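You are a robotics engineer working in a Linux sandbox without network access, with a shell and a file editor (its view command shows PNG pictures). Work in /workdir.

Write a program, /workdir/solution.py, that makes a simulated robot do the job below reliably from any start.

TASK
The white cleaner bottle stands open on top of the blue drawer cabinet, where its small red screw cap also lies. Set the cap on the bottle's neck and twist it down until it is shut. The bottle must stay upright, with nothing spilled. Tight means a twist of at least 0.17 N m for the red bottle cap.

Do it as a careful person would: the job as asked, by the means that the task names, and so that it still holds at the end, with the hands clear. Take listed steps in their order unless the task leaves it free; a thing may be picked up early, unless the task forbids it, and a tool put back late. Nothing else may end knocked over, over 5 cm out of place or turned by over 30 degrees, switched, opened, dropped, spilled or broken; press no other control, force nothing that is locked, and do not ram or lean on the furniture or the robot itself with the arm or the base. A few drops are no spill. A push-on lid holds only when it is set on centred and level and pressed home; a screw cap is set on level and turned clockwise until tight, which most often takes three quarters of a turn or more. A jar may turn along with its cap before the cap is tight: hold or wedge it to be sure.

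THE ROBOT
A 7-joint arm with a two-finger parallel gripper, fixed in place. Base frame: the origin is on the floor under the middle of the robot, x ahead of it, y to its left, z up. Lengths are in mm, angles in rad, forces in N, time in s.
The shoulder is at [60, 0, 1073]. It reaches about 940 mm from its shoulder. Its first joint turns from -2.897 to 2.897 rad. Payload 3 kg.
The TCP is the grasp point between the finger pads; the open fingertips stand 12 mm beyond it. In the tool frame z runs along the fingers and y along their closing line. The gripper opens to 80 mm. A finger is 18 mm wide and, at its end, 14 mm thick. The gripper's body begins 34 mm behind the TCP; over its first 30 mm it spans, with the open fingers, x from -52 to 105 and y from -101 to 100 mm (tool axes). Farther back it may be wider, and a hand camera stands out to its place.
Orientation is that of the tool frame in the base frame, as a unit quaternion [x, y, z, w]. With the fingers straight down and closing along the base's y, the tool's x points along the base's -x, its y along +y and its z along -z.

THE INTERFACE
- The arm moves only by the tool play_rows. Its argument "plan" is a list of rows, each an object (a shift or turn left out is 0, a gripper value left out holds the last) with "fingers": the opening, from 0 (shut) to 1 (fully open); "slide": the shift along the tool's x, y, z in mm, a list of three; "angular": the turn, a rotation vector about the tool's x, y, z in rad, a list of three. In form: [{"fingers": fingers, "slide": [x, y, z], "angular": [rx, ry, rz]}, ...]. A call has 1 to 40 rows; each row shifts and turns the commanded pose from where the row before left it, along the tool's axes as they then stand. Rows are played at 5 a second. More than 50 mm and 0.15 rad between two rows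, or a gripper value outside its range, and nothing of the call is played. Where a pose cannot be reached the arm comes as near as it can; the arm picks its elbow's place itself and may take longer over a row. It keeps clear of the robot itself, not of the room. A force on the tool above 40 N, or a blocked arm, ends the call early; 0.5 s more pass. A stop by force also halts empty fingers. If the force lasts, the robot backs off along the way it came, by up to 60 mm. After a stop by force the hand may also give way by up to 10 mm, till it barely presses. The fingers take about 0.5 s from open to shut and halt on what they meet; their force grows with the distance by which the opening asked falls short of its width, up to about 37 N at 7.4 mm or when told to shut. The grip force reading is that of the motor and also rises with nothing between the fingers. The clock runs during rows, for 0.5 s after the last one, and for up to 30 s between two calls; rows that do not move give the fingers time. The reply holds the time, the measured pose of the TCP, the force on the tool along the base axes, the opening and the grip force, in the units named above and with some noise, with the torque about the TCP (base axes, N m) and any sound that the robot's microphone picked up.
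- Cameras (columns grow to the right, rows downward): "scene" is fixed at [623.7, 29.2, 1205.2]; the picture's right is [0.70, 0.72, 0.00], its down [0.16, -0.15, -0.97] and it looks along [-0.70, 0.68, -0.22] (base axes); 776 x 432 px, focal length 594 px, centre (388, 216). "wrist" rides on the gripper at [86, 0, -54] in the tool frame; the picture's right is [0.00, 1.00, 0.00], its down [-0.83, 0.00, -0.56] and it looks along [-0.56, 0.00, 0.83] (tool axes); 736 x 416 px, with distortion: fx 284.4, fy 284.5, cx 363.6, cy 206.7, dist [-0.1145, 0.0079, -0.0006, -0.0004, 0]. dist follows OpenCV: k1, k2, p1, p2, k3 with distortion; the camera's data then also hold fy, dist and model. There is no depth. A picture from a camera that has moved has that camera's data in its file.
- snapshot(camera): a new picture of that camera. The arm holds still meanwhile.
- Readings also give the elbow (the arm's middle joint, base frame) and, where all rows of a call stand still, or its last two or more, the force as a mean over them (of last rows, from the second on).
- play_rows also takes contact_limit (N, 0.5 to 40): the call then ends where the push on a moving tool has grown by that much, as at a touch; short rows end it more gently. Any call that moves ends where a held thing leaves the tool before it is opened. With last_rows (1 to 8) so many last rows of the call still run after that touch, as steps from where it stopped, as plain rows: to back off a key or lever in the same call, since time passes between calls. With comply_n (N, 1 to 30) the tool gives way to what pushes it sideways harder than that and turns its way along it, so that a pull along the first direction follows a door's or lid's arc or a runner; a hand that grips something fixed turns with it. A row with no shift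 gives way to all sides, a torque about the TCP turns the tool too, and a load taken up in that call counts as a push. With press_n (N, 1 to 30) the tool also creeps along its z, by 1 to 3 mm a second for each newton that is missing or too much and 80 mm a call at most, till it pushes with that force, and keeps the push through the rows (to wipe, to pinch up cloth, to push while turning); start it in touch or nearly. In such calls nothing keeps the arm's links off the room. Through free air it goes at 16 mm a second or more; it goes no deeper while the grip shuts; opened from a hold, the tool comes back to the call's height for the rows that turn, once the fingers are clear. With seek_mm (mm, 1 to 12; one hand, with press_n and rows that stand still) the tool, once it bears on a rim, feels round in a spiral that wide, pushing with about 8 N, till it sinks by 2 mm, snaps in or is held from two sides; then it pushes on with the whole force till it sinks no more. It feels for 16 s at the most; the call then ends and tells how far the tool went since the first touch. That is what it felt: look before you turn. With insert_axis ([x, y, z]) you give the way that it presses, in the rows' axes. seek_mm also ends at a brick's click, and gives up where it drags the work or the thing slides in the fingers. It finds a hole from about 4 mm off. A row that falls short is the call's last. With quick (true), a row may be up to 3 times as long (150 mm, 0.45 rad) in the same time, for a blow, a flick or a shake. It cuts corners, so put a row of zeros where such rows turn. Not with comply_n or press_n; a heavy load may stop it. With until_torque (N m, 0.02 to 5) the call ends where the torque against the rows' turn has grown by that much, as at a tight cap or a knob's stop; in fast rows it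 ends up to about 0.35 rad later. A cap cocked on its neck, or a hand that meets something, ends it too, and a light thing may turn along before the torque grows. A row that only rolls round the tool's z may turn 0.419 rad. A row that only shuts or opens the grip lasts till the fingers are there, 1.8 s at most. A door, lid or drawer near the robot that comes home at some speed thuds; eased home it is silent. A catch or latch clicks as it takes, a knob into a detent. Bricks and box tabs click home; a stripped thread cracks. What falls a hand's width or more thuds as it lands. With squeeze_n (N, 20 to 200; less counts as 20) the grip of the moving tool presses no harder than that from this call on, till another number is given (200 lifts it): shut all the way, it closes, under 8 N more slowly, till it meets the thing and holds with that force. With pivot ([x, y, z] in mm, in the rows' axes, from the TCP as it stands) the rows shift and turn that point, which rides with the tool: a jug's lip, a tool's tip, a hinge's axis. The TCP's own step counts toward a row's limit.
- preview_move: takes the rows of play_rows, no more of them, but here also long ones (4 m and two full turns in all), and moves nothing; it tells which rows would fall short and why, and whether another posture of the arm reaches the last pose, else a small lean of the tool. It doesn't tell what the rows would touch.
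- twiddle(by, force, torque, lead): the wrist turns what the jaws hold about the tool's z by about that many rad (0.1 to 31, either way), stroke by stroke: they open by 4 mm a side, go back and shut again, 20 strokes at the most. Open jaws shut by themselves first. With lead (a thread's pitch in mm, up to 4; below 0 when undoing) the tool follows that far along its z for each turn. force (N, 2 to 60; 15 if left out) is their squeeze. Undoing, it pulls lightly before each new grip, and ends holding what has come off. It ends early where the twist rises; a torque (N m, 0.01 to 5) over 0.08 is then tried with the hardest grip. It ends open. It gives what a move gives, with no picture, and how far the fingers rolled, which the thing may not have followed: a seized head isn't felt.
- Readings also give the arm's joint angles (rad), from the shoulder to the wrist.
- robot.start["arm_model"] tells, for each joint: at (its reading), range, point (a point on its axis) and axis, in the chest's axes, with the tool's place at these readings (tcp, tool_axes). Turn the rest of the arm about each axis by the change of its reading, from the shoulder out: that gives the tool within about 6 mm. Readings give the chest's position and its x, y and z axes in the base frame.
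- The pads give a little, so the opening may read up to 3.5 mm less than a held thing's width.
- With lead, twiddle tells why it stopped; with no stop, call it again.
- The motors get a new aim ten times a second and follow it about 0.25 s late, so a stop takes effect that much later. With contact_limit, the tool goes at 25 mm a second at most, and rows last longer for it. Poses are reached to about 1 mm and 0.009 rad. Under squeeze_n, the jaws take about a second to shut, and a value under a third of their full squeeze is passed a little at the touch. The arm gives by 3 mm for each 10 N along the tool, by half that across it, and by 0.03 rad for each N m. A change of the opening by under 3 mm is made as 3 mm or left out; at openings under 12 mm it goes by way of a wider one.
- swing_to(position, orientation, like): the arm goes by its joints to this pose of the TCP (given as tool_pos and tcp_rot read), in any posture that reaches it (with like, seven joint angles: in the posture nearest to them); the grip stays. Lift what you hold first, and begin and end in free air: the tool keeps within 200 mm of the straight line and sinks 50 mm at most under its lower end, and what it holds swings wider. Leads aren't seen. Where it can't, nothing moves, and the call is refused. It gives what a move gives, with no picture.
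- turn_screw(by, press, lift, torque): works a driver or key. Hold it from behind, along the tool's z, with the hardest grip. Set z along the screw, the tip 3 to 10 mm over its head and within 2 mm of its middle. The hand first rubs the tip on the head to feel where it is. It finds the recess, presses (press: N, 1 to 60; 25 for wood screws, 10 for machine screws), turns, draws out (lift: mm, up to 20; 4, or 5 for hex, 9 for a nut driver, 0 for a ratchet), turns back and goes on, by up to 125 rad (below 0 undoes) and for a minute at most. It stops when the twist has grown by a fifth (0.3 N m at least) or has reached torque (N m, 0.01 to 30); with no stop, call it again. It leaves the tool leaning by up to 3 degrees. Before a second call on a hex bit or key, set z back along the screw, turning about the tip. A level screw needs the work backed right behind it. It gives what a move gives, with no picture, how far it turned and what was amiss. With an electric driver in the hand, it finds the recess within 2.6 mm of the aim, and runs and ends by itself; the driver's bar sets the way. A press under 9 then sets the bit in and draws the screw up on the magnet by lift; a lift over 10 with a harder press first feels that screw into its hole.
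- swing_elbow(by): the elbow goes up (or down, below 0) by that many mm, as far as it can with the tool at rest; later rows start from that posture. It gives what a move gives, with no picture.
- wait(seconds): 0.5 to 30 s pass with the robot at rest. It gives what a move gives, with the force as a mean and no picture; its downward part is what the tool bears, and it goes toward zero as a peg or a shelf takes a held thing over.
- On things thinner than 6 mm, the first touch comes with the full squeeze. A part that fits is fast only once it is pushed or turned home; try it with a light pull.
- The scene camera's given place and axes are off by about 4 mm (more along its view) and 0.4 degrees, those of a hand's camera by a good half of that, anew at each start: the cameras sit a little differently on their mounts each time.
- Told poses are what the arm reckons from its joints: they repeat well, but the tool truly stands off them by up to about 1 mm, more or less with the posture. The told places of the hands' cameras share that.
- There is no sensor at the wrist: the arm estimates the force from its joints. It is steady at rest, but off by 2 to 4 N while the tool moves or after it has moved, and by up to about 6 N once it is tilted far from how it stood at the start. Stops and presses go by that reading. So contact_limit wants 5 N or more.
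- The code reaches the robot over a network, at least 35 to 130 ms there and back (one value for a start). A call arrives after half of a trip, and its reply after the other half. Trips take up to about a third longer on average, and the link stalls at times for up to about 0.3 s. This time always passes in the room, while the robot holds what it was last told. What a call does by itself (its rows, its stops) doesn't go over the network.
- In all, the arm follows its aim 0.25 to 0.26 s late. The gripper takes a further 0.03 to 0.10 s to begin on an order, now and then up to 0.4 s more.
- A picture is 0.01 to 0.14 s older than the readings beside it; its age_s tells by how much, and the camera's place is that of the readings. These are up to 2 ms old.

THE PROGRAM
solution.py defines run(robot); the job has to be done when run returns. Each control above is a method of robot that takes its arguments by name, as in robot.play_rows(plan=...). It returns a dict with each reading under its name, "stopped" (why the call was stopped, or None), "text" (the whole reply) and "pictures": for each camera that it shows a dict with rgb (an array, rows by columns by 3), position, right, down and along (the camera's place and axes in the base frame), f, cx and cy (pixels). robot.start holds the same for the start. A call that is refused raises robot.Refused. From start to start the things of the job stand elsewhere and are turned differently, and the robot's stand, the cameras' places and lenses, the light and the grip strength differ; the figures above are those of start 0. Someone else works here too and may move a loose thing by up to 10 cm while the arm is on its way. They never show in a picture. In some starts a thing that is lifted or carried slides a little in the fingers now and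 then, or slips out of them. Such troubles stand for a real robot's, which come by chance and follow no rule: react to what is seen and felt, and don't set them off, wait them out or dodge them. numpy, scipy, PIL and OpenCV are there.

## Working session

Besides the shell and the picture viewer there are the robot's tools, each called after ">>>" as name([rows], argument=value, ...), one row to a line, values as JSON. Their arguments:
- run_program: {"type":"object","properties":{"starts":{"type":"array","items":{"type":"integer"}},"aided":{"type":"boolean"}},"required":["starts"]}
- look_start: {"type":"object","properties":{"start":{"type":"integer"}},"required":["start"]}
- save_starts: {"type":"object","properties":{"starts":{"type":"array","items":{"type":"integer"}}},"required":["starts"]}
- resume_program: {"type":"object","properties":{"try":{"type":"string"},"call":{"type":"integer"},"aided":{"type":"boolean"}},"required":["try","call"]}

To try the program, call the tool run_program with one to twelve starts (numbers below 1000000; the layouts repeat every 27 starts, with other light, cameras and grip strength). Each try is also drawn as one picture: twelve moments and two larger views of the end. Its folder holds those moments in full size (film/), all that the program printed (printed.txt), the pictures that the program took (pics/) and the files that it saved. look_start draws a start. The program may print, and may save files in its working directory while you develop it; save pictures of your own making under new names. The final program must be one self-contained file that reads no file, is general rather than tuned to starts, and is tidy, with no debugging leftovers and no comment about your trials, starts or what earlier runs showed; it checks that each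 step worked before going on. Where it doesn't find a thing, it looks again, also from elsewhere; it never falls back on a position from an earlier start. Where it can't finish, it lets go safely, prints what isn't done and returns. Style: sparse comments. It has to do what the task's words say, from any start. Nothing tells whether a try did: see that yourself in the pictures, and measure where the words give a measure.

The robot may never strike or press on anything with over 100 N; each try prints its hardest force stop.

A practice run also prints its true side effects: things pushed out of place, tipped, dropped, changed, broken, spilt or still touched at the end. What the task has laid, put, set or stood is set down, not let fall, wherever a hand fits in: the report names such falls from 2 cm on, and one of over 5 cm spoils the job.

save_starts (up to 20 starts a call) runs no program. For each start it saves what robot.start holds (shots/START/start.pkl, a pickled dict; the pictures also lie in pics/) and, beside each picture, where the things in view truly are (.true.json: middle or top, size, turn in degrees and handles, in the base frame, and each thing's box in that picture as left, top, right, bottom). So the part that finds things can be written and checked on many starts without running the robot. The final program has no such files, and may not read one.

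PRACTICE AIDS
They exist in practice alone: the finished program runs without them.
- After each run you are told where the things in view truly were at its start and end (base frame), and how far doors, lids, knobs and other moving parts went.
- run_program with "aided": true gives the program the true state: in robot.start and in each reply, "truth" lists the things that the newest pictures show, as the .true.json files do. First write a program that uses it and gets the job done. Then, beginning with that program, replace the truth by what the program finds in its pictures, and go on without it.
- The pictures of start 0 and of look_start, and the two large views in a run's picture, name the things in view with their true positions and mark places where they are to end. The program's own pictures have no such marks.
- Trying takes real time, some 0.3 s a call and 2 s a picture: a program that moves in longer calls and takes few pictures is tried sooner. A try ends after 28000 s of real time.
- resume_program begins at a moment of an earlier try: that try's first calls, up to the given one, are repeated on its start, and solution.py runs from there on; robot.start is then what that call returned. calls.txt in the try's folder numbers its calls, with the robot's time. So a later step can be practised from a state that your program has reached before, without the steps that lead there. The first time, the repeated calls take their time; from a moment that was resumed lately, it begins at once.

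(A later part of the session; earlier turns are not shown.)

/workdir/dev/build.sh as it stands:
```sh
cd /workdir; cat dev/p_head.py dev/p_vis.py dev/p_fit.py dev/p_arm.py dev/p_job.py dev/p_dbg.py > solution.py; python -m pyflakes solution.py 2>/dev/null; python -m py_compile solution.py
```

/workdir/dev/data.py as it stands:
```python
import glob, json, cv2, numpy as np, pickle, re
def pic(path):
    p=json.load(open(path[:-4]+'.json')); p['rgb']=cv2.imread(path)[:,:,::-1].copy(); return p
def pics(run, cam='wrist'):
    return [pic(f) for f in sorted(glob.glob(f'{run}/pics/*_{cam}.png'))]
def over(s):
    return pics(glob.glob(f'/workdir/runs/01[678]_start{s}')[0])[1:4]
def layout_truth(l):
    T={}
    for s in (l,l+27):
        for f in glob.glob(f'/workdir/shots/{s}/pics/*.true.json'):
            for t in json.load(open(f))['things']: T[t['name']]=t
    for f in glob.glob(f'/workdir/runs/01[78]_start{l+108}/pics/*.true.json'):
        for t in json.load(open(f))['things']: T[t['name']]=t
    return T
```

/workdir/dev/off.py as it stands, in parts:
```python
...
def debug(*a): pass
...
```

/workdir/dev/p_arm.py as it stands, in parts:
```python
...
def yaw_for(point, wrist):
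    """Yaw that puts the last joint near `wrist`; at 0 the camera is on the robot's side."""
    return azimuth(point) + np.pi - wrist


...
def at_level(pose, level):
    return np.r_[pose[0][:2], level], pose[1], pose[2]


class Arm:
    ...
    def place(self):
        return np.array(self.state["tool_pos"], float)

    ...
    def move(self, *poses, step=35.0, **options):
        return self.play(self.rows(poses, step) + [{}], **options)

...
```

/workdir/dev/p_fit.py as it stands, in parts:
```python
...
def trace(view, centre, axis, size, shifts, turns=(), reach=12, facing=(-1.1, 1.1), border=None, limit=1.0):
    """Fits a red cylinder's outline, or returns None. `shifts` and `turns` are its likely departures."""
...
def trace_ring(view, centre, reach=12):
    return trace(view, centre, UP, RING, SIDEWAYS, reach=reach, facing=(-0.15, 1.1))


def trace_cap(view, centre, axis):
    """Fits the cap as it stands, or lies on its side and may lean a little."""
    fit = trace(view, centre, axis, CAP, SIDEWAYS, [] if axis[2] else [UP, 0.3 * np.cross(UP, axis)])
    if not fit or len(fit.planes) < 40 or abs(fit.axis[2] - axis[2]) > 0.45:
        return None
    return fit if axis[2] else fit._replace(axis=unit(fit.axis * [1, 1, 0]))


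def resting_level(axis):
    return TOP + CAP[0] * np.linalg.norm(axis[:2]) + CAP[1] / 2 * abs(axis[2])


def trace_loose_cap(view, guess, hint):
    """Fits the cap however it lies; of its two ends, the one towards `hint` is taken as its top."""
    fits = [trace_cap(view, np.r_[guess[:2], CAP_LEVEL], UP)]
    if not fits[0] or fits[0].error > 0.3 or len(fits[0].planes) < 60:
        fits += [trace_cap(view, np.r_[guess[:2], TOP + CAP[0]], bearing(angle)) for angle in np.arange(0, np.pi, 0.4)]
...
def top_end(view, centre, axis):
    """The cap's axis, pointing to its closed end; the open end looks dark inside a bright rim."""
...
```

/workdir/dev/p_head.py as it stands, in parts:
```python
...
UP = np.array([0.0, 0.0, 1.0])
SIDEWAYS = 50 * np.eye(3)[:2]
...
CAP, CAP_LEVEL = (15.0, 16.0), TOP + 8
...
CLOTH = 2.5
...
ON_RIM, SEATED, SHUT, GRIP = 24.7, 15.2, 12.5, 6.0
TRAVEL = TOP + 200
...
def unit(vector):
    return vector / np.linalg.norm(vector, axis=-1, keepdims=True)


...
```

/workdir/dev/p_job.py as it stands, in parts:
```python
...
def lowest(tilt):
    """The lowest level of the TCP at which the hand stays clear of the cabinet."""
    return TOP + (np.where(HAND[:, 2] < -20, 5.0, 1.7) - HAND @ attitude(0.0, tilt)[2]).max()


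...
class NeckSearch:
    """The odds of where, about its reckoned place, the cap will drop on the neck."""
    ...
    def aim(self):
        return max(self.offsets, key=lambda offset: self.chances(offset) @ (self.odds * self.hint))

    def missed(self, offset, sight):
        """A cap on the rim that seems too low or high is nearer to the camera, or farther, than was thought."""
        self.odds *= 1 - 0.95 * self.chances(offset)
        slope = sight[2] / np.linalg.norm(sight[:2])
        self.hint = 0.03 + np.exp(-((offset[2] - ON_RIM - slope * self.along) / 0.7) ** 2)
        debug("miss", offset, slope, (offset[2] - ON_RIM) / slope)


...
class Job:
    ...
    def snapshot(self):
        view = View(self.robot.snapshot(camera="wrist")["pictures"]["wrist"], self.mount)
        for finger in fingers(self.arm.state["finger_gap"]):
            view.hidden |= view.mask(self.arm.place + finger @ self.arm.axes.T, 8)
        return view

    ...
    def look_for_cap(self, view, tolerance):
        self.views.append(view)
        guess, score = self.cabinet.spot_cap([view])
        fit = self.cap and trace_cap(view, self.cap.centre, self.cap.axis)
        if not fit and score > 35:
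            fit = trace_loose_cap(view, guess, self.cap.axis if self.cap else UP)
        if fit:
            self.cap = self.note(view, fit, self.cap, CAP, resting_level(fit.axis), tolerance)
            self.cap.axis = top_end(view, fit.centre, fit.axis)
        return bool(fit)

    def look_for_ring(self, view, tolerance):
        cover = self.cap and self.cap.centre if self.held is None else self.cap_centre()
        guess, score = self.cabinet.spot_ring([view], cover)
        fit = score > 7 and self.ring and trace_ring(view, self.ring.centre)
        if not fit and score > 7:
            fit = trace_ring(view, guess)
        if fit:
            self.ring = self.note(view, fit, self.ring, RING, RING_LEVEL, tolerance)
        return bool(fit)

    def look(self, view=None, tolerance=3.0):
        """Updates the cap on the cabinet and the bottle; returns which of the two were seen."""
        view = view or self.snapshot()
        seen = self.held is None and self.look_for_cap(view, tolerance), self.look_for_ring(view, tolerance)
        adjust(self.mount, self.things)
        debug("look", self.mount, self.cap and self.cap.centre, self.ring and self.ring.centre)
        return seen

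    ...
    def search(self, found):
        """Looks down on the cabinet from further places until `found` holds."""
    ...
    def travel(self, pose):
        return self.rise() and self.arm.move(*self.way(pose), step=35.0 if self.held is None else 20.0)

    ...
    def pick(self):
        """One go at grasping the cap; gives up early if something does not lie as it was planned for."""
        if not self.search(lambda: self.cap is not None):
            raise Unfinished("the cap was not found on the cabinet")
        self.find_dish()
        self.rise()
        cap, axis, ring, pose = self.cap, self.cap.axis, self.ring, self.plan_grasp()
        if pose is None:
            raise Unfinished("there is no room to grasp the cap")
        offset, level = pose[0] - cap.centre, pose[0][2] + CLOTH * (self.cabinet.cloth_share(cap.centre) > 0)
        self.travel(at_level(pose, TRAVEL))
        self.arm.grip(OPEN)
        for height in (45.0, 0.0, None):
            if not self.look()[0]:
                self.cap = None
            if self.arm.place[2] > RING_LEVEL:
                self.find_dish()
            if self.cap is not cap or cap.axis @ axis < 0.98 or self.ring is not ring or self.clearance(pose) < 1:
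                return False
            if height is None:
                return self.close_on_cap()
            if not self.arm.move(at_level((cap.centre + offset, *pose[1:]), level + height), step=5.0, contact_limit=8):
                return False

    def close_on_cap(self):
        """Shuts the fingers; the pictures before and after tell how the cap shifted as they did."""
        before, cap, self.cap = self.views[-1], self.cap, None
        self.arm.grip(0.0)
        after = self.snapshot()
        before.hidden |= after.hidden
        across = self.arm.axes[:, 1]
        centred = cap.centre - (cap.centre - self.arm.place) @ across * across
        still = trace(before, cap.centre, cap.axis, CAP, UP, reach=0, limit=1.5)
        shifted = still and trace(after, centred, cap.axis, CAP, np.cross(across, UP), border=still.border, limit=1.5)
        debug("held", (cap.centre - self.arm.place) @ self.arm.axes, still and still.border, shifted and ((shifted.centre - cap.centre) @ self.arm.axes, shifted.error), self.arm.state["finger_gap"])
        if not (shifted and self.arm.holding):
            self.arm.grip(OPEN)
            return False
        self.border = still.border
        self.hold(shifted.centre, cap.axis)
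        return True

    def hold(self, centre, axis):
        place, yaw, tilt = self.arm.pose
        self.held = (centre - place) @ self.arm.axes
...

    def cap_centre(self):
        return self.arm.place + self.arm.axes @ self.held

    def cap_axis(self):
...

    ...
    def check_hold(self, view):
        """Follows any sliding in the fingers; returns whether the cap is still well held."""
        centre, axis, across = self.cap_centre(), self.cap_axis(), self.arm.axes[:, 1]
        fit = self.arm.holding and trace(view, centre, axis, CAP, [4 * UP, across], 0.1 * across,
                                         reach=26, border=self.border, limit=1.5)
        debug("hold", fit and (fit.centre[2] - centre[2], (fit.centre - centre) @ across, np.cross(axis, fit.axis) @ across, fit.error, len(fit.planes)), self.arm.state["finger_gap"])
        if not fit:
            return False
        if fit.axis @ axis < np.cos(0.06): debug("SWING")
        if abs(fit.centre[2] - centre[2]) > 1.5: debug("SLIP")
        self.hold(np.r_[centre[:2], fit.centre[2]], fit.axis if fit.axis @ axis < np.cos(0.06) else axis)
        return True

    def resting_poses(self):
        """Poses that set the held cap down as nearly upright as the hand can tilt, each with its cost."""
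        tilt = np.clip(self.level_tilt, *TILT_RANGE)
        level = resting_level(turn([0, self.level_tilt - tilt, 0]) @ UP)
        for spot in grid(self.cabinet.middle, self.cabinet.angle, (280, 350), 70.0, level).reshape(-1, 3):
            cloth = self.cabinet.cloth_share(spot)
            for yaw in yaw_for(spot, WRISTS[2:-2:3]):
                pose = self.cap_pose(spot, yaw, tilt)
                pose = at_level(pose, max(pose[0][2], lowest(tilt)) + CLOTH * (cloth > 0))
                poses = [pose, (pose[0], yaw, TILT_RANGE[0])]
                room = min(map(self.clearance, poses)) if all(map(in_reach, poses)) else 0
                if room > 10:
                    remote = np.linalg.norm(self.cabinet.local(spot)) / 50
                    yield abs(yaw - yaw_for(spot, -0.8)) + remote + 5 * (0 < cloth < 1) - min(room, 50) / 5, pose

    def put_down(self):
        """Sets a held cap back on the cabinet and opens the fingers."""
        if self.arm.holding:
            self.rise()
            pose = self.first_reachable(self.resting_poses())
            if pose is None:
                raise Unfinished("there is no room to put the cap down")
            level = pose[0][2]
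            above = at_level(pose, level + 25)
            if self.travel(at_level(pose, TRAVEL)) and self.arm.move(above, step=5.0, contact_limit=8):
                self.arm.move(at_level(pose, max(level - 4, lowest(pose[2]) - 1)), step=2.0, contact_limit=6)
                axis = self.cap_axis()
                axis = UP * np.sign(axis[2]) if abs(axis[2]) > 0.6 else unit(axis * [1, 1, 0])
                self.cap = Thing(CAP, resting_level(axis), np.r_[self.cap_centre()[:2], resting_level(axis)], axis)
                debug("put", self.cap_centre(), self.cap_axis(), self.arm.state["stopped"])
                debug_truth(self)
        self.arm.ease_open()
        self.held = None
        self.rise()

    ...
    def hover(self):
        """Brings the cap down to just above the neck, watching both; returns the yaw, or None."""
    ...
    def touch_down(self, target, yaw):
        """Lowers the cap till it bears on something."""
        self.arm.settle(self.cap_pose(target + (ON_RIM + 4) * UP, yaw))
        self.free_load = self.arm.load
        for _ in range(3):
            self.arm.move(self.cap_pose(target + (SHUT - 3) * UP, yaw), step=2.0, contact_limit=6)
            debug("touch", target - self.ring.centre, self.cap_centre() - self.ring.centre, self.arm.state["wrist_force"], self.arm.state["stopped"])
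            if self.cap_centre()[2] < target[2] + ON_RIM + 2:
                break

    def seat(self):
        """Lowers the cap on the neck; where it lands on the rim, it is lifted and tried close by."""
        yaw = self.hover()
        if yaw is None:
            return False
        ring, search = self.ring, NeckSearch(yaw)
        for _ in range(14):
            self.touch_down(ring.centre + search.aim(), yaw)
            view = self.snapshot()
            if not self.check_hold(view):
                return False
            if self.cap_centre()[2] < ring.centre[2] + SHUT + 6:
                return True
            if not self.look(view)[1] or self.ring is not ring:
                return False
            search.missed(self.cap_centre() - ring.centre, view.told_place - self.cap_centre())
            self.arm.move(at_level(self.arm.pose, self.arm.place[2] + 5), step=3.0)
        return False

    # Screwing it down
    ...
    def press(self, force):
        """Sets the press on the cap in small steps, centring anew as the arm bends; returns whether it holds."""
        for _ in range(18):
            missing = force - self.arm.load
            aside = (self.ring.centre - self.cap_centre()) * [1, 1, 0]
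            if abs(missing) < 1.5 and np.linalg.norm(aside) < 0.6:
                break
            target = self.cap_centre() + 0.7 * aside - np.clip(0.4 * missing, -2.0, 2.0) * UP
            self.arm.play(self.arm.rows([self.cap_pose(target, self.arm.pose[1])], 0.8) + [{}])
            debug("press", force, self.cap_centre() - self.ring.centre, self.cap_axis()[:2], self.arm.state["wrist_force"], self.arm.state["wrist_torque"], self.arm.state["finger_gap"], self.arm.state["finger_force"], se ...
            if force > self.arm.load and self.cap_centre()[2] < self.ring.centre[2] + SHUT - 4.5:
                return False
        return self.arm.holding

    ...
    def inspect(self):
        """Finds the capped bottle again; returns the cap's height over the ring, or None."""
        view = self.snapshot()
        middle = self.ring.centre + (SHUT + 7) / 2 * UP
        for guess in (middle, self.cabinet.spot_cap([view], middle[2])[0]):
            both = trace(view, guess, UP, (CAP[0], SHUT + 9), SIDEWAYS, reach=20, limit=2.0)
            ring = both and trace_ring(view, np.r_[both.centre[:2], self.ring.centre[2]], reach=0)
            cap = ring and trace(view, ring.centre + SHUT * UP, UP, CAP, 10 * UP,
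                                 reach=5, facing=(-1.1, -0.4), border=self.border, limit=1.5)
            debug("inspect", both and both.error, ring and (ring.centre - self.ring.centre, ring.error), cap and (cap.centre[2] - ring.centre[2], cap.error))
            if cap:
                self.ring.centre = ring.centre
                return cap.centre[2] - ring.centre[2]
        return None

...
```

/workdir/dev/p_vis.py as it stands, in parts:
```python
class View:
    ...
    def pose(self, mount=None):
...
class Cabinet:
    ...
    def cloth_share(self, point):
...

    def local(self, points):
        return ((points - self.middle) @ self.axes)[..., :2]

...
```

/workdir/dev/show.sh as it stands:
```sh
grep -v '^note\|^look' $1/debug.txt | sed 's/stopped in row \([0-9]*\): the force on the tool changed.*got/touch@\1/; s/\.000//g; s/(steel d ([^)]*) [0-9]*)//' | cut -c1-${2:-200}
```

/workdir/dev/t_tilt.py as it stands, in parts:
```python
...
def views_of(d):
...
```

View /workdir/start0/pics/000_scene.png

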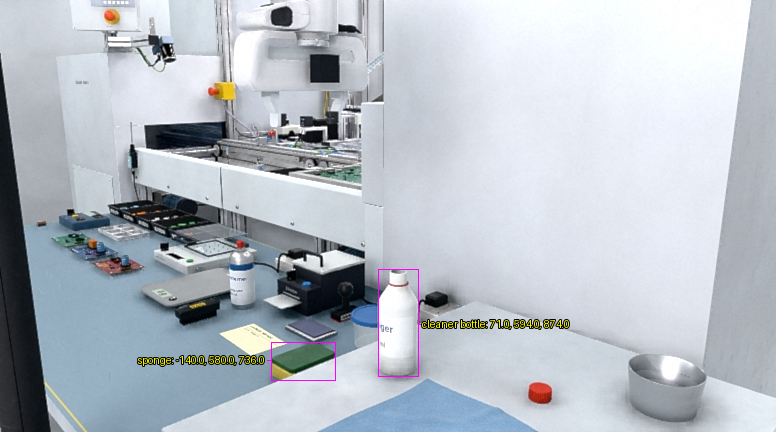

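```bash
cd /workdir && cat > dev/t_swing.py <<'E'
import glob,re,numpy as np
rows=[]
for d in sorted(glob.glob('/workdir/runs/0[23]*_start*')):
    try: L=open(d+'/debug.txt').read().split('\n')
    except: continue
    pic=None
    for l in L:
        if l.startswith('PIC'): pic=l
        if l.startswith('hold (') and pic:
            v=l[6:l.index(')')].split()
            m=re.search(r'red bot \((.*?)\) (\d+)',pic); mm=re.match(r'PIC (\S+) \(\[(.*?)\] (\S+) (\S+)\)',pic)
            if m and len(v)==5: rows.append((d[14:],float(mm.group(1)),float(mm.group(2).split(',')[2]),float(mm.group(4)),int(m.group(2)),*map(float,v)))
a=np.array([r[1:] for r in rows]); print(len(a))
s=a[:,6]; print(np.percentile(abs(s),[50,75,90,95,99]))
for r in rows:
    if abs(r[7])>0.05 or (r[4]>2 and r[4]<60): print(r)
E
python dev/t_swing.py | cut -c1-160 | head -90
```

```text
211
[0.015  0.028  0.042  0.0505 0.0679]
('029_start15', 72.8, 1000.1, 0.0, 0, -0.653, 1.058, -0.068, 0.286, 32.0)
('029_start15', 74.3, 980.5, 0.074, 4, 0.47, 1.353, 0.001, 0.215, 31.0)
('029_start15', 75.7, 969.0, 0.067, 4, -0.481, 1.286, 0.004, 0.243, 32.0)
('029_start15', 83.8, 962.3, 0.074, 4, 0.216, 1.23, 0.012, 0.197, 32.0)
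('029_start15', 95.0, 961.8, 0.066, 4, -0.428, 1.126, 0.004, 0.226, 32.0)
('029_start15', 103.1, 961.7, 0.07, 4, 0.316, 0.828, 0.005, 0.231, 32.0)
('029_start15', 107.9, 961.6, 0.067, 4, 0.139, 1.099, 0.007, 0.217, 32.0)
('029_start15', 119.1, 962.1, 0.063, 4, -0.077, 1.051, 0.01, 0.226, 32.0)
('029_start15', 126.6, 952.6, 0.062, 3, -0.042, 0.873, 0.001, 0.189, 32.0)
('029_start19', 46.1, 971.9, -0.244, 1, 0.119, -0.802, -0.051, 0.135, 36.0)
('029_start20', 44.2, 980.2, -0.004, 0, -0.216, -0.811, -0.067, 0.303, 33.0)
('029_start20', 45.6, 969.6, 0.063, 4, -0.736, -0.531, -0.012, 0.262, 33.0)
('029_start21', 40.5, 999.9, -0.145, 5, -3.702, -0.404, -0.106, 0.324, 36.0)
('033_start305', 44.5, 970.2, -0.139, 0, -0.239, -0.578, -0.059, 0.173, 34.0)
('033_start310', 44.5, 999.7, -0.004, 0, -1.564, 0.1, -0.064, 0.361, 33.0)
('033_start310', 46.0, 982.8, 0.067, 4, -0.226, 0.317, -0.019, 0.187, 33.0)
('033_start310', 47.4, 970.2, 0.067, 4, 0.179, 0.323, -0.019, 0.332, 33.0)
('033_start310', 50.9, 962.7, 0.057, 3, 0.112, -0.096, -0.0, 0.263, 33.0)
('033_start310', 62.1, 961.7, 0.061, 4, 0.229, 0.15, -0.011, 0.273, 33.0)
('033_start310', 72.8, 952.8, 0.061, 3, -0.082, 0.157, -0.031, 0.222, 33.0)
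('034_start312', 48.3, 969.7, 0.003, 0, -0.291, 0.498, -0.053, 0.242, 33.0)
('034_start313', 46.5, 999.6, -0.002, 0, -0.799, 0.961, -0.069, 0.294, 33.0)
('034_start313', 48.1, 981.5, 0.065, 4, -0.117, 0.941, 0.0, 0.261, 33.0)
('034_start313', 49.6, 969.1, 0.065, 4, 0.178, 0.784, -0.01, 0.308, 32.0)
('034_start313', 53.6, 962.4, 0.059, 4, 0.341, 0.68, 0.022, 0.186, 34.0)
('034_start321', 51.5, 981.1, -0.005, 0, -0.061, 0.55, -0.063, 0.188, 32.0)
('034_start321', 53.0, 969.3, 0.06, 4, -0.148, 0.284, 0.001, 0.328, 33.0)
('034_start321', 59.6, 962.4, 0.058, 3, 0.261, 0.578, 0.01, 0.187, 33.0)
('034_start322', 43.5, 1000.2, 0.0, 0, -1.416, -0.304, -0.06, 0.33, 32.0)
('034_start322', 45.0, 981.4, -0.0, 0, 0.264, 0.183, -0.061, 0.283, 32.0)
('034_start322', 46.4, 969.2, 0.061, 4, -0.142, -0.324, -0.02, 0.349, 33.0)
('034_start322', 50.0, 962.6, 0.061, 4, 0.939, -0.219, 0.015, 0.222, 32.0)
('034_start322', 57.8, 963.0, 0.058, 4, -0.554, -0.21, 0.002, 0.251, 32.0)
```

```bash
cd /workdir && sh dev/show.sh runs/034_start320 230 | sed -n '/^turned 3.9/,$p' | grep -v '^settle' | head -120
```

```text
(no output)
```

```bash
cd /workdir && sh dev/show.sh runs/034_start320 230 | grep -v '^settle' | awk '/^gauge/{c++} c>=1' | head -130
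```

```text
gauge 0.020 0.360 (1.700 -1.500 35.900)
TRUE rel 232 bottle 89 (319 704 874) 0 cap -91 (319 704 944) 0
turned 4.400
twist 0.300 [-0.24, 0.33, 12.2] [-0.0, 0.0] (-0.600 -2.300 35.900) (0.170 0.050 0.170) 28.800 20.600 None
gauge 0.170 0.284 (0.200 -0.500 35.100)
TRUE rel 248 bottle 88 (319 704 874) 0 cap -108 (319 704 944) 0
turned 4.550
twist 0.150 [-0.2, 0.13, 12.0] [-0.002, 0.001] (1.300 0 34.900) (-0.180 -0.150 0.210) 28.800 20.800 None
gauge 0.140 0.149 (0.900 1.100 26.300)
TRUE rel 255 bottle 87 (319 704 874) 0 cap -116 (319 704 944) 0
press 35 [-0.219, 0.11, 6.499] [0.0, 0.004] (1.700 -0.800 31.200) (-0.170 0.060 0.090) 28.800 20.400 None
press 1.100 [-0.32, -0.157, 6.5] [0.0, -0.001] (1.800 0.800 28.500) (-0.230 0.100 0.130) 28.800 21 None
press 1.100 [-0.22, -0.357, 6.5] [0.0, -0.001] (1 2.200 25.500) (-0.160 0.070 0.130) 28.800 21 None
press 1.100 [-0.128, -0.149, 6.5] [0.002, -0.003] (0.900 0.800 22.300) (-0.110 0.110 0.070) 28.800 20.600 None
press 1.100 [-0.211, 0.019, 6.5] [-0.001, 0.003] (0.800 1.300 17.500) (0.040 0.070 -0.050) 28.800 21.100 None
press 1.100 [-0.219, -0.09, 6.499] [0.0, 0.004] (1.100 1.800 14.200) (0.100 0.040 -0.050) 28.800 21.600 None
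press 1.100 [-0.32, -0.773, 6.9] [0.0, 0.002] (1.600 3.700 11.400) (-0.010 0 -0.020) 28.800 21.100 None
press 1.100 [-0.228, -0.398, 6.899] [0.002, 0.006] (1 2.100 7.400) (-0.030 -0.070 -0.010) 28.800 21 None
press 1.100 [-0.136, -0.474, 6.9] [0.003, 0.002] (0.400 1.100 4.900) (-0.040 0.020 -0.110) 28.800 21.300 None
press 1.100 [-0.028, -0.582, 6.9] [0.002, 0.003] (0.500 1.100 2.200) (-0.040 0.030 -0.110) 28.800 20.800 None
TRUE rel 256 bottle 88 (319 703 874) 0 cap -116 (319 703 944) 0
PIC 213.100 ([319.8, 703.2, 975.6] 5.514 -0.002) -1.272 ((cleaner (336 703 874) 0) (red bot (336 703 944) 0) )
inspect 0.898 ([17.68, 0.66, 0.0] 0.200) (12.008 0.089)
PIC 217.400 ([337.4, 703.7, 977.0] 5.488 -0.001) -1.262 ((cleaner (336 703 874) 0) (red bot (336 703 944) 0) )
inspect 0.465 ([-0.083, -0.438, 0.0] 0.284) (12.309 0.152)
press 35 [0.4, 0.47, 12.6] [-0.004, 0.001] (0 -0.300 4.200) (0.120 0.020 0.090) 29.100 20.600 None
press 35 [0.1, 0.47, 12.6] [-0.004, 0.001] (0.300 -1.700 6.900) (0.100 -0.020 0.050) 29.100 20.800 None
press 35 [0.0, 0.0, 12.5] [-0.003, -0.003] (0.400 -1 9.500) (0.080 -0.010 0) 29.100 20.900 None
press 35 [0.17, 0.13, 12.5] [0.001, -0.008] (0.200 -2.100 14.600) (0.060 0.020 -0.030) 29.100 20.500 None
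press 35 [0.34, 0.5, 12.5] [0.006, -0.003] (0.700 -1.300 15.600) (0.110 0.070 -0.030) 29.100 21.200 None
press 35 [-0.11, 0.48, 12.4] [-0.002, 0.0] (0.300 -2.600 20.100) (0.050 0.280 0.030) 29.100 21.500 None
press 35 [-0.3, 0.01, 12.3] [-0.004, -0.005] (0.400 -3.300 22.600) (0.150 0.280 0.030) 29.100 20.900 None
press 35 [-0.15, 0.24, 12.1] [0.005, 0.006] (-0.200 -3.400 25.400) (0.030 0.150 0.050) 29.100 21.200 None
press 35 [-0.0, 0.26, 11.9] [-0.003, 0.003] (-1 -4 27.400) (0.040 0.160 0.020) 29.100 21 None
press 35 [0.08, -0.09, 11.7] [0.0, -0.005] (-2.400 -4.400 30.300) (-0.050 0.240 0.010) 28.800 21.300 None
press 35 [0.17, 0.4, 11.7] [0.001, -0.003] (-3.100 -4 34) (0 0.270 0.080) 28.800 21 None
turned 4.700
twist 0.150 [-0.16, 1.46, 11.6] [-0.003, -0.007] (-1.100 -0.800 32.400) (-0.010 0.180 0.390) 28.800 21.200 None
gauge 0.410 1.456 (-1.600 0.500 32.200)
TRUE rel 259 bottle 83 (337 705 874) 0 cap -124 (337 705 944) 0
press 2.200 [0.23, 1.22, 11.6] [0.0, -0.0] (-2.300 1.500 29.600) (0.060 0.040 -0.030) 28.800 20.800 None
press 2.200 [0.13, 0.43, 11.8] [-0.001, -0.002] (-0.500 4.700 26.300) (0.020 0.060 -0.020) 28.800 21.200 None
press 2.200 [0.04, -0.08, 11.4] [-0.002, 0.001] (-0.400 4.700 23.600) (0.090 0.020 -0.030) 28.800 21.100 None
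press 2.200 [-0.07, 0.11, 11.4] [-0.001, 0.002] (1.500 4.600 21.100) (0.080 0.050 -0.030) 28.800 20.700 None
press 2.200 [-0.06, -0.4, 11.5] [-0.002, 0.003] (1.400 4.200 18.200) (0.180 0.010 -0.040) 28.800 21.100 None
press 2.200 [0.41, -1.28, 11.9] [0.003, 0.001] (1.900 2.300 16) (0.200 0.020 -0.070) 28.800 21 None
press 2.200 [0.3, -0.79, 11.8] [0.004, 0.002] (2.200 1.800 13.100) (0.180 -0.030 0) 28.800 20.700 None
press 2.200 [0.14, -0.51, 11.9] [-0.002, 0.005] (1.600 0.800 9.800) (-0.010 0.030 -0.060) 28.800 21.300 None
press 2.200 [-0.26, -0.51, 11.9] [-0.002, 0.005] (2.100 -0.100 5.500) (0.150 -0.010 -0.040) 28.800 20.600 None
press 2.200 [0.31, -1.28, 11.8] [0.003, 0.001] (1.700 -1.700 4.800) (0.160 -0.030 -0.070) 28.800 21.100 None
press 2.200 [-0.58, -0.59, 11.8] [0.001, 0.002] (2 -0.700 3.700) (0.010 -0.100 -0.020) 28.800 20.800 None
press 2.200 [-0.4, -0.59, 11.8] [0.004, 0.002] (1.600 -0.600 1.600) (0.030 -0.010 -0.050) 28.800 20.900 None
press 2.200 [-0.2, 0.23, 11.7] [0.004, -0.002] (-0.300 -1.500 1.100) (-0.110 0.150 -0.060) 28.800 21.200 None
TRUE rel 259 bottle 83 (336 704 874) 0 cap -124 (337 704 944) 0
HOME [-19.16, -0.95, 0.0] (2 -0.200 3.300) None
TRUE rel 258 bottle 82 (319 703 874) 1 cap -124 (318 703 944) 1
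PIC 284.400 ([318.3, 702.2, 976.6] 5.508 0.004) -1.262 ((cleaner (321 703 874) 0) (red bot (321 703 944) 0) )
inspect 0.413 ([3.234, 1.478, 0.0] 0.180) (12.083 0.132)
press 35 [0.0, 0.1, 12.5] [-0.002, -0.002] (1.100 0.300 3.500) (-0.080 0.240 0.090) 28.800 21.200 None
press 35 [0.1, 0.3, 12.5] [-0.002, -0.002] (0.800 -0.500 6.900) (-0.130 0.260 0.090) 28.800 21.600 None
press 35 [0.26, 0.01, 12.5] [0.004, -0.004] (1.100 0.100 10.500) (-0.100 0.260 0.090) 28.800 20.800 None
press 35 [0.18, 0.11, 12.5] [0.002, -0.003] (0.700 -0.400 13.200) (-0.090 0.270 0.100) 28.800 20.900 None
press 35 [-0.09, 0.38, 12.5] [-0.003, 0.001] (-0.100 -2.100 16.200) (-0.020 0.180 0.020) 28.800 21.300 None
press 35 [0.01, 0.78, 12.5] [-0.003, 0.001] (0 -2.700 19.600) (-0.090 0.210 0.030) 28.800 20.900 None
press 35 [0.19, 0.8, 12.5] [0.0, -0.002] (-0.900 -3.900 24.200) (-0.110 0.110 0.020) 28.800 21.100 None
press 35 [0.2, 0.53, 12.3] [-0.001, -0.006] (-0.100 -2.600 24) (0.120 0.140 0.140) 28.800 20.700 None
press 35 [0.19, 0.73, 12.3] [0.001, -0.007] (-0.600 -3.500 28.800) (0.160 -0.010 0.050) 28.800 20.800 None
press 35 [0.29, 0.38, 11.8] [-0.0, 0.002] (-1.200 -1.600 32.300) (0.090 0 -0.040) 28.800 21.200 None
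press 35 [0.29, 0.38, 11.5] [-0.0, 0.002] (-1.100 -1.500 33) (0.070 0.010 -0.050) 28.800 20.400 None
press 35 [0.11, 0.18, 11.5] [-0.003, 0.001] (1.600 -0.700 33.100) (0.040 0.090 0.010) 28.800 20.400 None
press 35 [0.11, 0.18, 11.5] [-0.003, 0.001] (1.500 -0.900 33.200) (0.060 0.080 0.020) 28.800 21.200 None
press 35 [0.06, 0.13, 11.5] [0.005, -0.006] (1.700 -0.100 34.300) (-0.020 0.060 0) 28.800 20.500 None
turned 4.850
twist 0.150 [0.07, -0.26, 11.3] [0.004, -0.007] (0.900 0.600 33.700) (-0.250 0.090 0.310) 28.800 20.500 None
gauge 0.210 0.293 (1 0.800 33.700)
TRUE rel 262 bottle 77 (321 704 874) 0 cap -133 (321 704 943) 0
turned 5
twist 0.150 [0.07, 0.13, 11.3] [0.004, -0.006] (-0.800 -1 34.600) (0.050 -0.090 0.100) 28.800 20.600 None
gauge 0.190 0.151 (-0.600 -0.600 34.300)
TRUE rel 263 bottle 70 (321 704 874) 0 cap -141 (321 704 943) 0
press 1.100 [-0.12, 0.13, 11.2] [0.003, -0.005] (1.600 -0.200 31.400) (0.310 -0.030 -0.090) 28.800 20.700 None
press 1.100 [-0.01, -0.19, 11.2] [0.002, -0.002] (1.100 1.200 28) (0.360 -0.020 -0.100) 28.800 21.100 None
press 1.100 [-0.09, -0.45, 11.2] [-0.002, 0.007] (0.800 2.700 25.700) (0.210 -0.120 -0.090) 28.800 21.400 None
press 1.100 [-0.19, -0.52, 11.2] [-0.002, 0.003] (1.600 1.200 22.400) (0.190 -0.040 -0.050) 28.800 21.200 None
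press 1.100 [-0.1, -0.24, 11.2] [-0.0, 0.006] (0.700 -1.200 20.500) (0.220 0 0.050) 28.800 20.300 None
press 1.100 [-0.11, -0.33, 11.2] [0.001, 0.003] (1.100 0.500 17.500) (0.100 0.010 0.050) 28.800 20.900 None
press 1.100 [-0.1, -0.34, 11.2] [-0.0, 0.006] (1.100 0.500 12.900) (0.070 0.060 0.050) 28.800 21.100 None
press 1.100 [-0.3, -0.61, 11.3] [-0.0, 0.002] (1 0.200 10.600) (-0.040 0.040 0.070) 28.800 21.100 None
press 1.100 [-0.13, -0.78, 11.3] [0.004, -0.003] (0.100 -0.600 7.500) (-0.050 -0.110 0.130) 28.800 21 None
press 1.100 [-0.2, -0.31, 11.2] [-0.0, 0.002] (-0.200 -0.900 4.900) (0.220 0.050 0.220) 28.800 20.900 None
press 1.100 [-0.22, -0.22, 11.2] [0.002, 0.002] (0 -0.900 3.500) (0.220 -0.020 0.220) 28.800 21.200 None
press 1.100 [-0.22, -0.32, 11.2] [0.002, 0.002] (0.100 -1.100 1.100) (0.240 0 0.210) 28.800 20.900 None
TRUE rel 263 bottle 70 (321 704 874) 0 cap -141 (321 704 944) 0
PIC 353.900 ([321.2, 703.3, 974.1] 5.213 0.007) -0.983 ((cleaner (321 704 874) 0) (red bot (321 704 944) 0) )
inspect 0.443 ([0.426, 0.349, 0.0] 0.155) (12.106 0.221)
```

```bash
cd /workdir && cat > dev/t_sink.py <<'E'
import glob,re,sys,numpy as np
for d in sorted(sum([glob.glob(f'/workdir/runs/{a}_start*') for a in sys.argv[1:]],[])):
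    try: L=open(d+'/debug.txt').read().split('\n')
    except: continue
    out=[];zs=[];g=0;pos=None
    for l in L:
        if l.startswith(('press','twist')):
            zs.append(float(re.findall(r'\[(.*?)\]',l)[0].split(',')[2])); g=float(l.split(')')[2].split()[1])
        if l.startswith('inspect') and zs:
            m=re.search(r'\[(.*?)\]',l)
            out.append('%.1f/%s'%(min(zs),m and '%.0f'%np.linalg.norm(eval(m.group(1))))); zs=[]
    print(d[14:],g,*out)
E
python dev/t_sink.py 029 030 033 034
```

```text
029_start15 45.2 14.0/9 12.7/2 11.3/1
029_start18 32.1 14.0/2 12.3/2 11.1/4 11.0/1
029_start19 37.2 13.8/2 12.4/1 11.6/1
029_start20 22.7 13.8/2 12.6/1 8.7/1
029_start21 29.0 13.9/1 12.6/2 7.7/2 5.3/1 12.1/2 6.6/2 6.2/0 7.6/0 5.3/1 11.5/1
029_start23 36.9 14.0/1 11.6/2 11.6/1
029_start24 26.1 14.1/5 13.0/1 11.6/1 8.7/1
029_start7 38.9 13.7/1 12.5/2 11.6/2
030_start0 37.7 14.0/1 12.2/2 11.4/1
030_start1 35.4 13.8/1 12.2/0 11.2/1
030_start2 37.8 14.0/2 12.1/2 11.4/1
030_start25 24.6 14.1/0 12.2/0 11.6/1
033_start300 32.0 13.9/1 12.4/1 11.4/0
033_start301 30.6 13.8/2 12.1/2 10.3/1
033_start302 23.8 14.2/1 12.0/1 11.1/1
033_start303 30.1 14.0/0 12.5/1 8.2/1 9.9/0
033_start304 36.3 13.9/1 12.3/3 9.8/2 11.7/2
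033_start305 40.2 14.0/2 12.6/1 11.6/2
033_start306 24.8 13.6/1 11.9/1 10.2/1
033_start307 23.4 13.9/2 12.1/1 7.9/2 10.4/2
033_start308 37.7 13.0/3 11.6/1 11.3/1
033_start309 32.9 14.1/0 12.9/2 11.4/1 11.1/1
033_start310 39.0 13.8/3 12.3/2 11.6/1 11.6/1
033_start311 29.4 13.7/2 12.4/3 11.3/2
034_start312 40.8 13.7/2 12.7/3 11.4/1
034_start313 0
034_start314 25.5 13.8/1 12.2/2 10.4/1
034_start315 39.2 13.9/3 12.2/1 11.2/1
034_start316 35.1 13.9/2 11.8/2 11.4/0
034_start317 36.4 13.7/1 12.1/1 11.7/2
034_start318 31.3 13.9/1 11.9/3 11.1/1
034_start319 32.4 13.9/1 12.3/1 11.5/4
034_start320 20.9 14.1/1 12.6/1 6.5/18 11.4/4 11.2/1
034_start321 0
034_start322 41.4 13.7/4 12.8/1 11.9/1 11.7/1
034_start323 40.5 13.6/3 12.0/2 11.1/4 11.9/1
```

```bash
cd /workdir && cp dev/p_job.py dev/p_job_v4.py && cp dev/p_fit.py dev/p_fit_v4.py && python - <<'E'
def sub(path, pairs):
    s=open(path).read()
    for a,b in pairs:
        assert s.count(a)==1,(a,s.count(a))
        s=s.replace(a,b)
    open(path,'w').write(s)
sub('dev/p_fit.py',[
('''def trace_cap(view, centre, axis):
    """Fits the cap as it stands, or lies on its side and may lean a little."""
    fit = trace(view, centre, axis, CAP, SIDEWAYS, [] if axis[2] else [UP, 0.3 * np.cross(UP, axis)])
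    if not fit or len(fit.planes) < 40 or abs(fit.axis[2] - axis[2]) > 0.45:
        return None
    return fit if axis[2] else fit._replace(axis=unit(fit.axis * [1, 1, 0]))


def resting_level(axis):
''','''def trace_cap(view, centre, axis):
    """Fits the cap as it stands or lies on its side; on the cloth it may lean a little."""
    for turns in ([], 0.1 * np.eye(3)[:2]) if axis[2] else ([UP, 0.3 * np.cross(UP, axis)],):
        fit = trace(view, centre, axis, CAP, SIDEWAYS, turns)
        if fit and len(fit.planes) >= 40 and abs(fit.axis[2] - axis[2]) < (0.05 if axis[2] else 0.45):
            return fit if axis[2] else fit._replace(axis=resting_axis(fit.axis))
    return None


def resting_axis(axis):
    """The nearest way in which the cap can lie: upright, upside down or on its side."""
    return UP * np.sign(axis[2]) if abs(axis[2]) > 0.6 else unit(axis * [1, 1, 0])


def resting_level(axis):
'''),
])
sub('dev/p_job.py',[
('self.cap.axis = top_end(view, fit.centre, fit.axis)','self.cap.axis = resting_axis(top_end(view, fit.centre, fit.axis))'),
('''        fit = score > 7 and self.ring and trace_ring(view, self.ring.centre)
''','''        fit = self.ring and (score > 7 or self.held is not None) and trace_ring(view, self.ring.centre)
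'''),
('''        still = trace(before, cap.centre, cap.axis, CAP, UP, reach=0, limit=1.5)
        shifted = still and trace(after, centred, cap.axis, CAP, np.cross(across, UP), border=still.border, limit=1.5)
''','''        axis = cap.sightings[-1][1].axis * np.sign(cap.sightings[-1][1].axis @ cap.axis)
        squared = unit(axis - axis @ across * across)
        still = trace(before, cap.centre, axis, CAP, UP, reach=0, limit=1.5)
        shifted = still and trace(after, centred, squared, CAP, np.cross(across, UP), border=still.border, limit=1.5)
'''),
('self.hold(shifted.centre, cap.axis)','self.hold(shifted.centre, squared)'),
('if fit.axis @ axis < np.cos(0.06): debug','if fit.axis @ axis < np.cos(0.09): debug'),
('fit.axis if fit.axis @ axis < np.cos(0.06) else axis','fit.axis if fit.axis @ axis < np.cos(0.09) else axis'),
('''                    yield abs(yaw - yaw_for(spot, -0.8)) + remote + 5 * (0 < cloth < 1) - min(room, 50) / 5, pose
''','''                    rough = 6 * (cloth > 0) + 4 * (0 < cloth < 1)
                    yield abs(yaw - yaw_for(spot, -0.8)) + remote + rough - min(room, 50) / 5, pose
'''),
('''            level = pose[0][2]
            above = at_level(pose, level + 25)
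            if self.travel(at_level(pose, TRAVEL)) and self.arm.move(above, step=5.0, contact_limit=8):
                self.arm.move(at_level(pose, max(level - 4, lowest(pose[2]) - 1)), step=2.0, contact_limit=6)
                axis = self.cap_axis()
                axis = UP * np.sign(axis[2]) if abs(axis[2]) > 0.6 else unit(axis * [1, 1, 0])
''','''            level, floor = pose[0][2], lowest(pose[2]) + self.cabinet.padding(pose[0]) - 1
            above = at_level(pose, level + 25)
            if self.travel(at_level(pose, TRAVEL)) and self.arm.move(above, step=5.0, contact_limit=8):
                self.arm.move(at_level(pose, max(level - 4, floor)), step=2.0, contact_limit=6)
                axis = resting_axis(self.cap_axis())
'''),
('pose = at_level(pose, max(pose[0][2], lowest(tilt)) + CLOTH * (cloth > 0))','pose = at_level(pose, max(pose[0][2], lowest(tilt)) + self.cabinet.padding(spot))'),
('pose[0][2] + CLOTH * (self.cabinet.cloth_share(cap.centre) > 0)','pose[0][2] + self.cabinet.padding(cap.centre)'),
('''        """Lowers the cap till it bears on something."""
''','''        """Lowers the cap; returns whether it came to bear on something."""
'''),
('''            if self.cap_centre()[2] < target[2] + ON_RIM + 2:
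                break
''','''            if self.cap_centre()[2] < target[2] + ON_RIM + 2:
                break
        return self.cap_centre()[2] > target[2] + SHUT - 1.5
'''),
('''        yaw = self.hover()
        if yaw is None:
            return False
        ring, search = self.ring, NeckSearch(yaw)
        for _ in range(14):
            self.touch_down(ring.centre + search.aim(), yaw)
            view = self.snapshot()
            if not self.check_hold(view):
                return False
            if self.cap_centre()[2] < ring.centre[2] + SHUT + 6:
                return True
            if not self.look(view)[1] or self.ring is not ring:
                return False
            search.missed(self.cap_centre() - ring.centre, view.told_place - self.cap_centre())
            self.arm.move(at_level(self.arm.pose, self.arm.place[2] + 5), step=3.0)
        return False
''','''        search = None
        for _ in range(16):
            if search is None:
                yaw = self.hover()
                if yaw is None:
                    return False
                ring, search = self.ring, NeckSearch(yaw)
            touched = self.touch_down(ring.centre + search.aim(), yaw)
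            view = self.snapshot()
            if not self.check_hold(view):
                return False
            if touched and self.cap_centre()[2] < ring.centre[2] + SHUT + 6:
                return True
            if touched and self.look(view)[1] and self.ring is ring:
                search.missed(self.cap_centre() - ring.centre, view.told_place - self.cap_centre())
            else:
                search = None
            self.arm.move(at_level(self.arm.pose, self.arm.place[2] + 5), step=3.0)
        return False
'''),
('''            if abs(missing) < 1.5 and np.linalg.norm(aside) < 0.6:
''','''            if missing > -1.5 and self.cap_centre()[2] < self.ring.centre[2] + SHUT - 3.5:
                return False
            if abs(missing) < 1.5 and np.linalg.norm(aside) < 0.6:
'''),
('''            if force > self.arm.load and self.cap_centre()[2] < self.ring.centre[2] + SHUT - 4.5:
                return False
''',''),
('''            if cap:
                self.ring.centre = ring.centre
''','''            if cap and cap.centre[2] > ring.centre[2] + SHUT - 3:
                self.ring.centre = ring.centre
'''),
])
sub('dev/p_vis.py',[
('''    def local(self, points):''','''    def padding(self, point):
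        return CLOTH if self.cloth_share(point) else 0.0

    def local(self, points):'''),
])
E
sh dev/build.sh; cat > dev/t_lean.py <<'E'
import sys
sys.path.insert(0,'/workdir/dev')
from t_tilt import *
for d in ('034_start313','034_start321'):
    for v in views_of('/workdir/runs/'+d)[:40]:
        if v.true and v.true[1]>2 and v.true[0][2]<820 and np.linalg.norm((v.true[0]-v.place)[:2])<30:
            f=trace_cap(v,v.true[0]-[1,0,1.5],UP); g=trace_loose_cap(v,v.true[0],UP)
            print(d,v.t,v.place[2],v.true,*[x and (np.round(x.centre-v.true[0],1).tolist(),np.round(x.axis,2).tolist(),len(x.planes),round(x.error,2)) for x in (f,g)])
E
python dev/t_lean.py
```

```text
034_start313 82.2 999.7 (array([285., 546., 811.]), 9) ([0.4, -1.7, -1.5], [0.0, 0.0, 1.0], 72, np.float64(0.59)) ([0.3, -1.2, -3.0], [0.0, 0.0, 1.0], 72, np.float64(0.59))
034_start313 86.5 1000.3 (array([285., 546., 811.]), 9) ([0.2, -1.5, -1.5], [0.0, 0.0, 1.0], 72, np.float64(0.56)) ([0.2, -1.0, -3.0], [0.0, 0.0, 1.0], 72, np.float64(0.56))
034_start313 93.7 859.9 (array([285., 546., 811.]), 9) ([-0.5, 0.5, -1.5], [0.0, 0.0, 1.0], 70, np.float64(0.87)) ([-0.5, 1.7, -3.0], [0.0, 0.0, 1.0], 70, np.float64(0.84))
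034_start313 96.8 816.7 (array([285., 546., 811.]), 9) ([-1.0, 2.8, -1.5], [0.14, 0.05, 0.99], 69, np.float64(0.33)) ([-1.0, 5.0, -3.0], [0.14, 0.06, 0.99], 70, np.float64(0.31))
034_start313 112.7 1000.4 (array([285., 546., 811.]), 9) ([0.2, -1.6, -1.5], [0.0, 0.0, 1.0], 72, np.float64(0.66)) ([0.2, -1.0, -3.0], [0.0, 0.0, 1.0], 72, np.float64(0.66))
034_start313 119.9 860.2 (array([285., 546., 811.]), 9) ([-0.6, 0.4, -1.5], [0.0, 0.0, 1.0], 70, np.float64(0.95)) ([-0.6, 1.7, -3.0], [0.0, 0.0, 1.0], 70, np.float64(0.94))
034_start313 123.1 816.0 (array([285., 546., 811.]), 9) ([-0.2, 2.8, -1.5], [0.13, 0.06, 0.99], 68, np.float64(0.32)) ([-0.2, 5.0, -3.0], [0.13, 0.07, 0.99], 68, np.float64(0.31))
034_start313 139.0 1000.3 (array([285., 546., 811.]), 9) ([0.1, -1.3, -1.5], [0.0, 0.0, 1.0], 72, np.float64(0.56)) ([0.1, -0.7, -3.0], [0.0, 0.0, 1.0], 72, np.float64(0.56))
034_start313 146.4 860.3 (array([285., 546., 811.]), 9) ([-0.6, 0.6, -1.5], [0.0, 0.0, 1.0], 70, np.float64(0.94)) ([-0.7, 1.9, -3.0], [0.0, 0.0, 1.0], 70, np.float64(0.94))
034_start313 149.8 815.8 (array([285., 546., 811.]), 9) ([-0.9, 3.0, -1.5], [0.15, 0.05, 0.99], 72, np.float64(0.3)) ([-1.0, 5.2, -3.0], [0.15, 0.06, 0.99], 72, np.float64(0.3))
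034_start313 165.9 999.6 (array([285., 546., 811.]), 9) ([0.1, -1.6, -1.5], [0.0, 0.0, 1.0], 72, np.float64(0.71)) ([0.1, -1.1, -3.0], [0.0, 0.0, 1.0], 72, np.float64(0.7))
034_start313 173.2 862.9 (array([285., 546., 811.]), 9) ([-0.6, 0.5, -1.5], [0.0, 0.0, 1.0], 70, np.float64(0.93)) ([-0.6, 1.7, -3.0], [0.0, 0.0, 1.0], 70, np.float64(0.9))
034_start313 176.8 816.4 (array([285., 546., 811.]), 9) ([-0.4, 2.6, -1.5], [0.13, 0.06, 0.99], 68, np.float64(0.36)) ([-0.4, 4.7, -3.0], [0.14, 0.06, 0.99], 68, np.float64(0.33))
034_start313 193.0 999.8 (array([285., 546., 811.]), 10) ([0.2, -1.6, -1.5], [0.0, 0.0, 1.0], 72, np.float64(0.74)) ([0.1, -1.1, -3.0], [0.0, 0.0, 1.0], 72, np.float64(0.74))
034_start313 200.4 863.0 (array([285., 546., 811.]), 10) ([-1.0, 0.4, -1.5], [0.0, 0.0, 1.0], 69, np.float64(0.87)) ([-1.0, 1.6, -3.0], [0.0, 0.0, 1.0], 69, np.float64(0.86))
034_start313 204.1 816.5 (array([285., 546., 811.]), 9) ([-0.8, 2.9, -1.5], [0.14, 0.05, 0.99], 72, np.float64(0.3)) ([-0.8, 5.1, -3.0], [0.14, 0.06, 0.99], 72, np.float64(0.31))
034_start321 95.6 999.8 (array([264., 743., 811.]), 5) ([-2.2, -0.3, -1.5], [0.0, 0.0, 1.0], 72, np.float64(0.44)) ([-1.7, -0.2, -3.0], [0.0, 0.0, 1.0], 72, np.float64(0.44))
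034_start321 99.5 1000.6 (array([264., 743., 811.]), 5) ([-2.1, -0.3, -1.5], [0.0, 0.0, 1.0], 72, np.float64(0.48)) ([-1.6, -0.1, -3.0], [0.0, 0.0, 1.0], 72, np.float64(0.48))
034_start321 106.5 860.0 (array([264., 743., 811.]), 5) ([-2.3, -0.3, -1.5], [0.0, 0.0, 1.0], 72, np.float64(0.52)) ([-1.2, 0.1, -3.0], [0.0, 0.0, 1.0], 72, np.float64(0.52))
034_start321 109.4 817.0 (array([266., 740., 812.]), 10) ([-1.8, -0.7, -1.5], [0.05, -0.18, 0.98], 60, np.float64(0.56)) ([1.5, 0.2, -4.0], [0.03, -0.15, 0.99], 60, np.float64(0.36))
```

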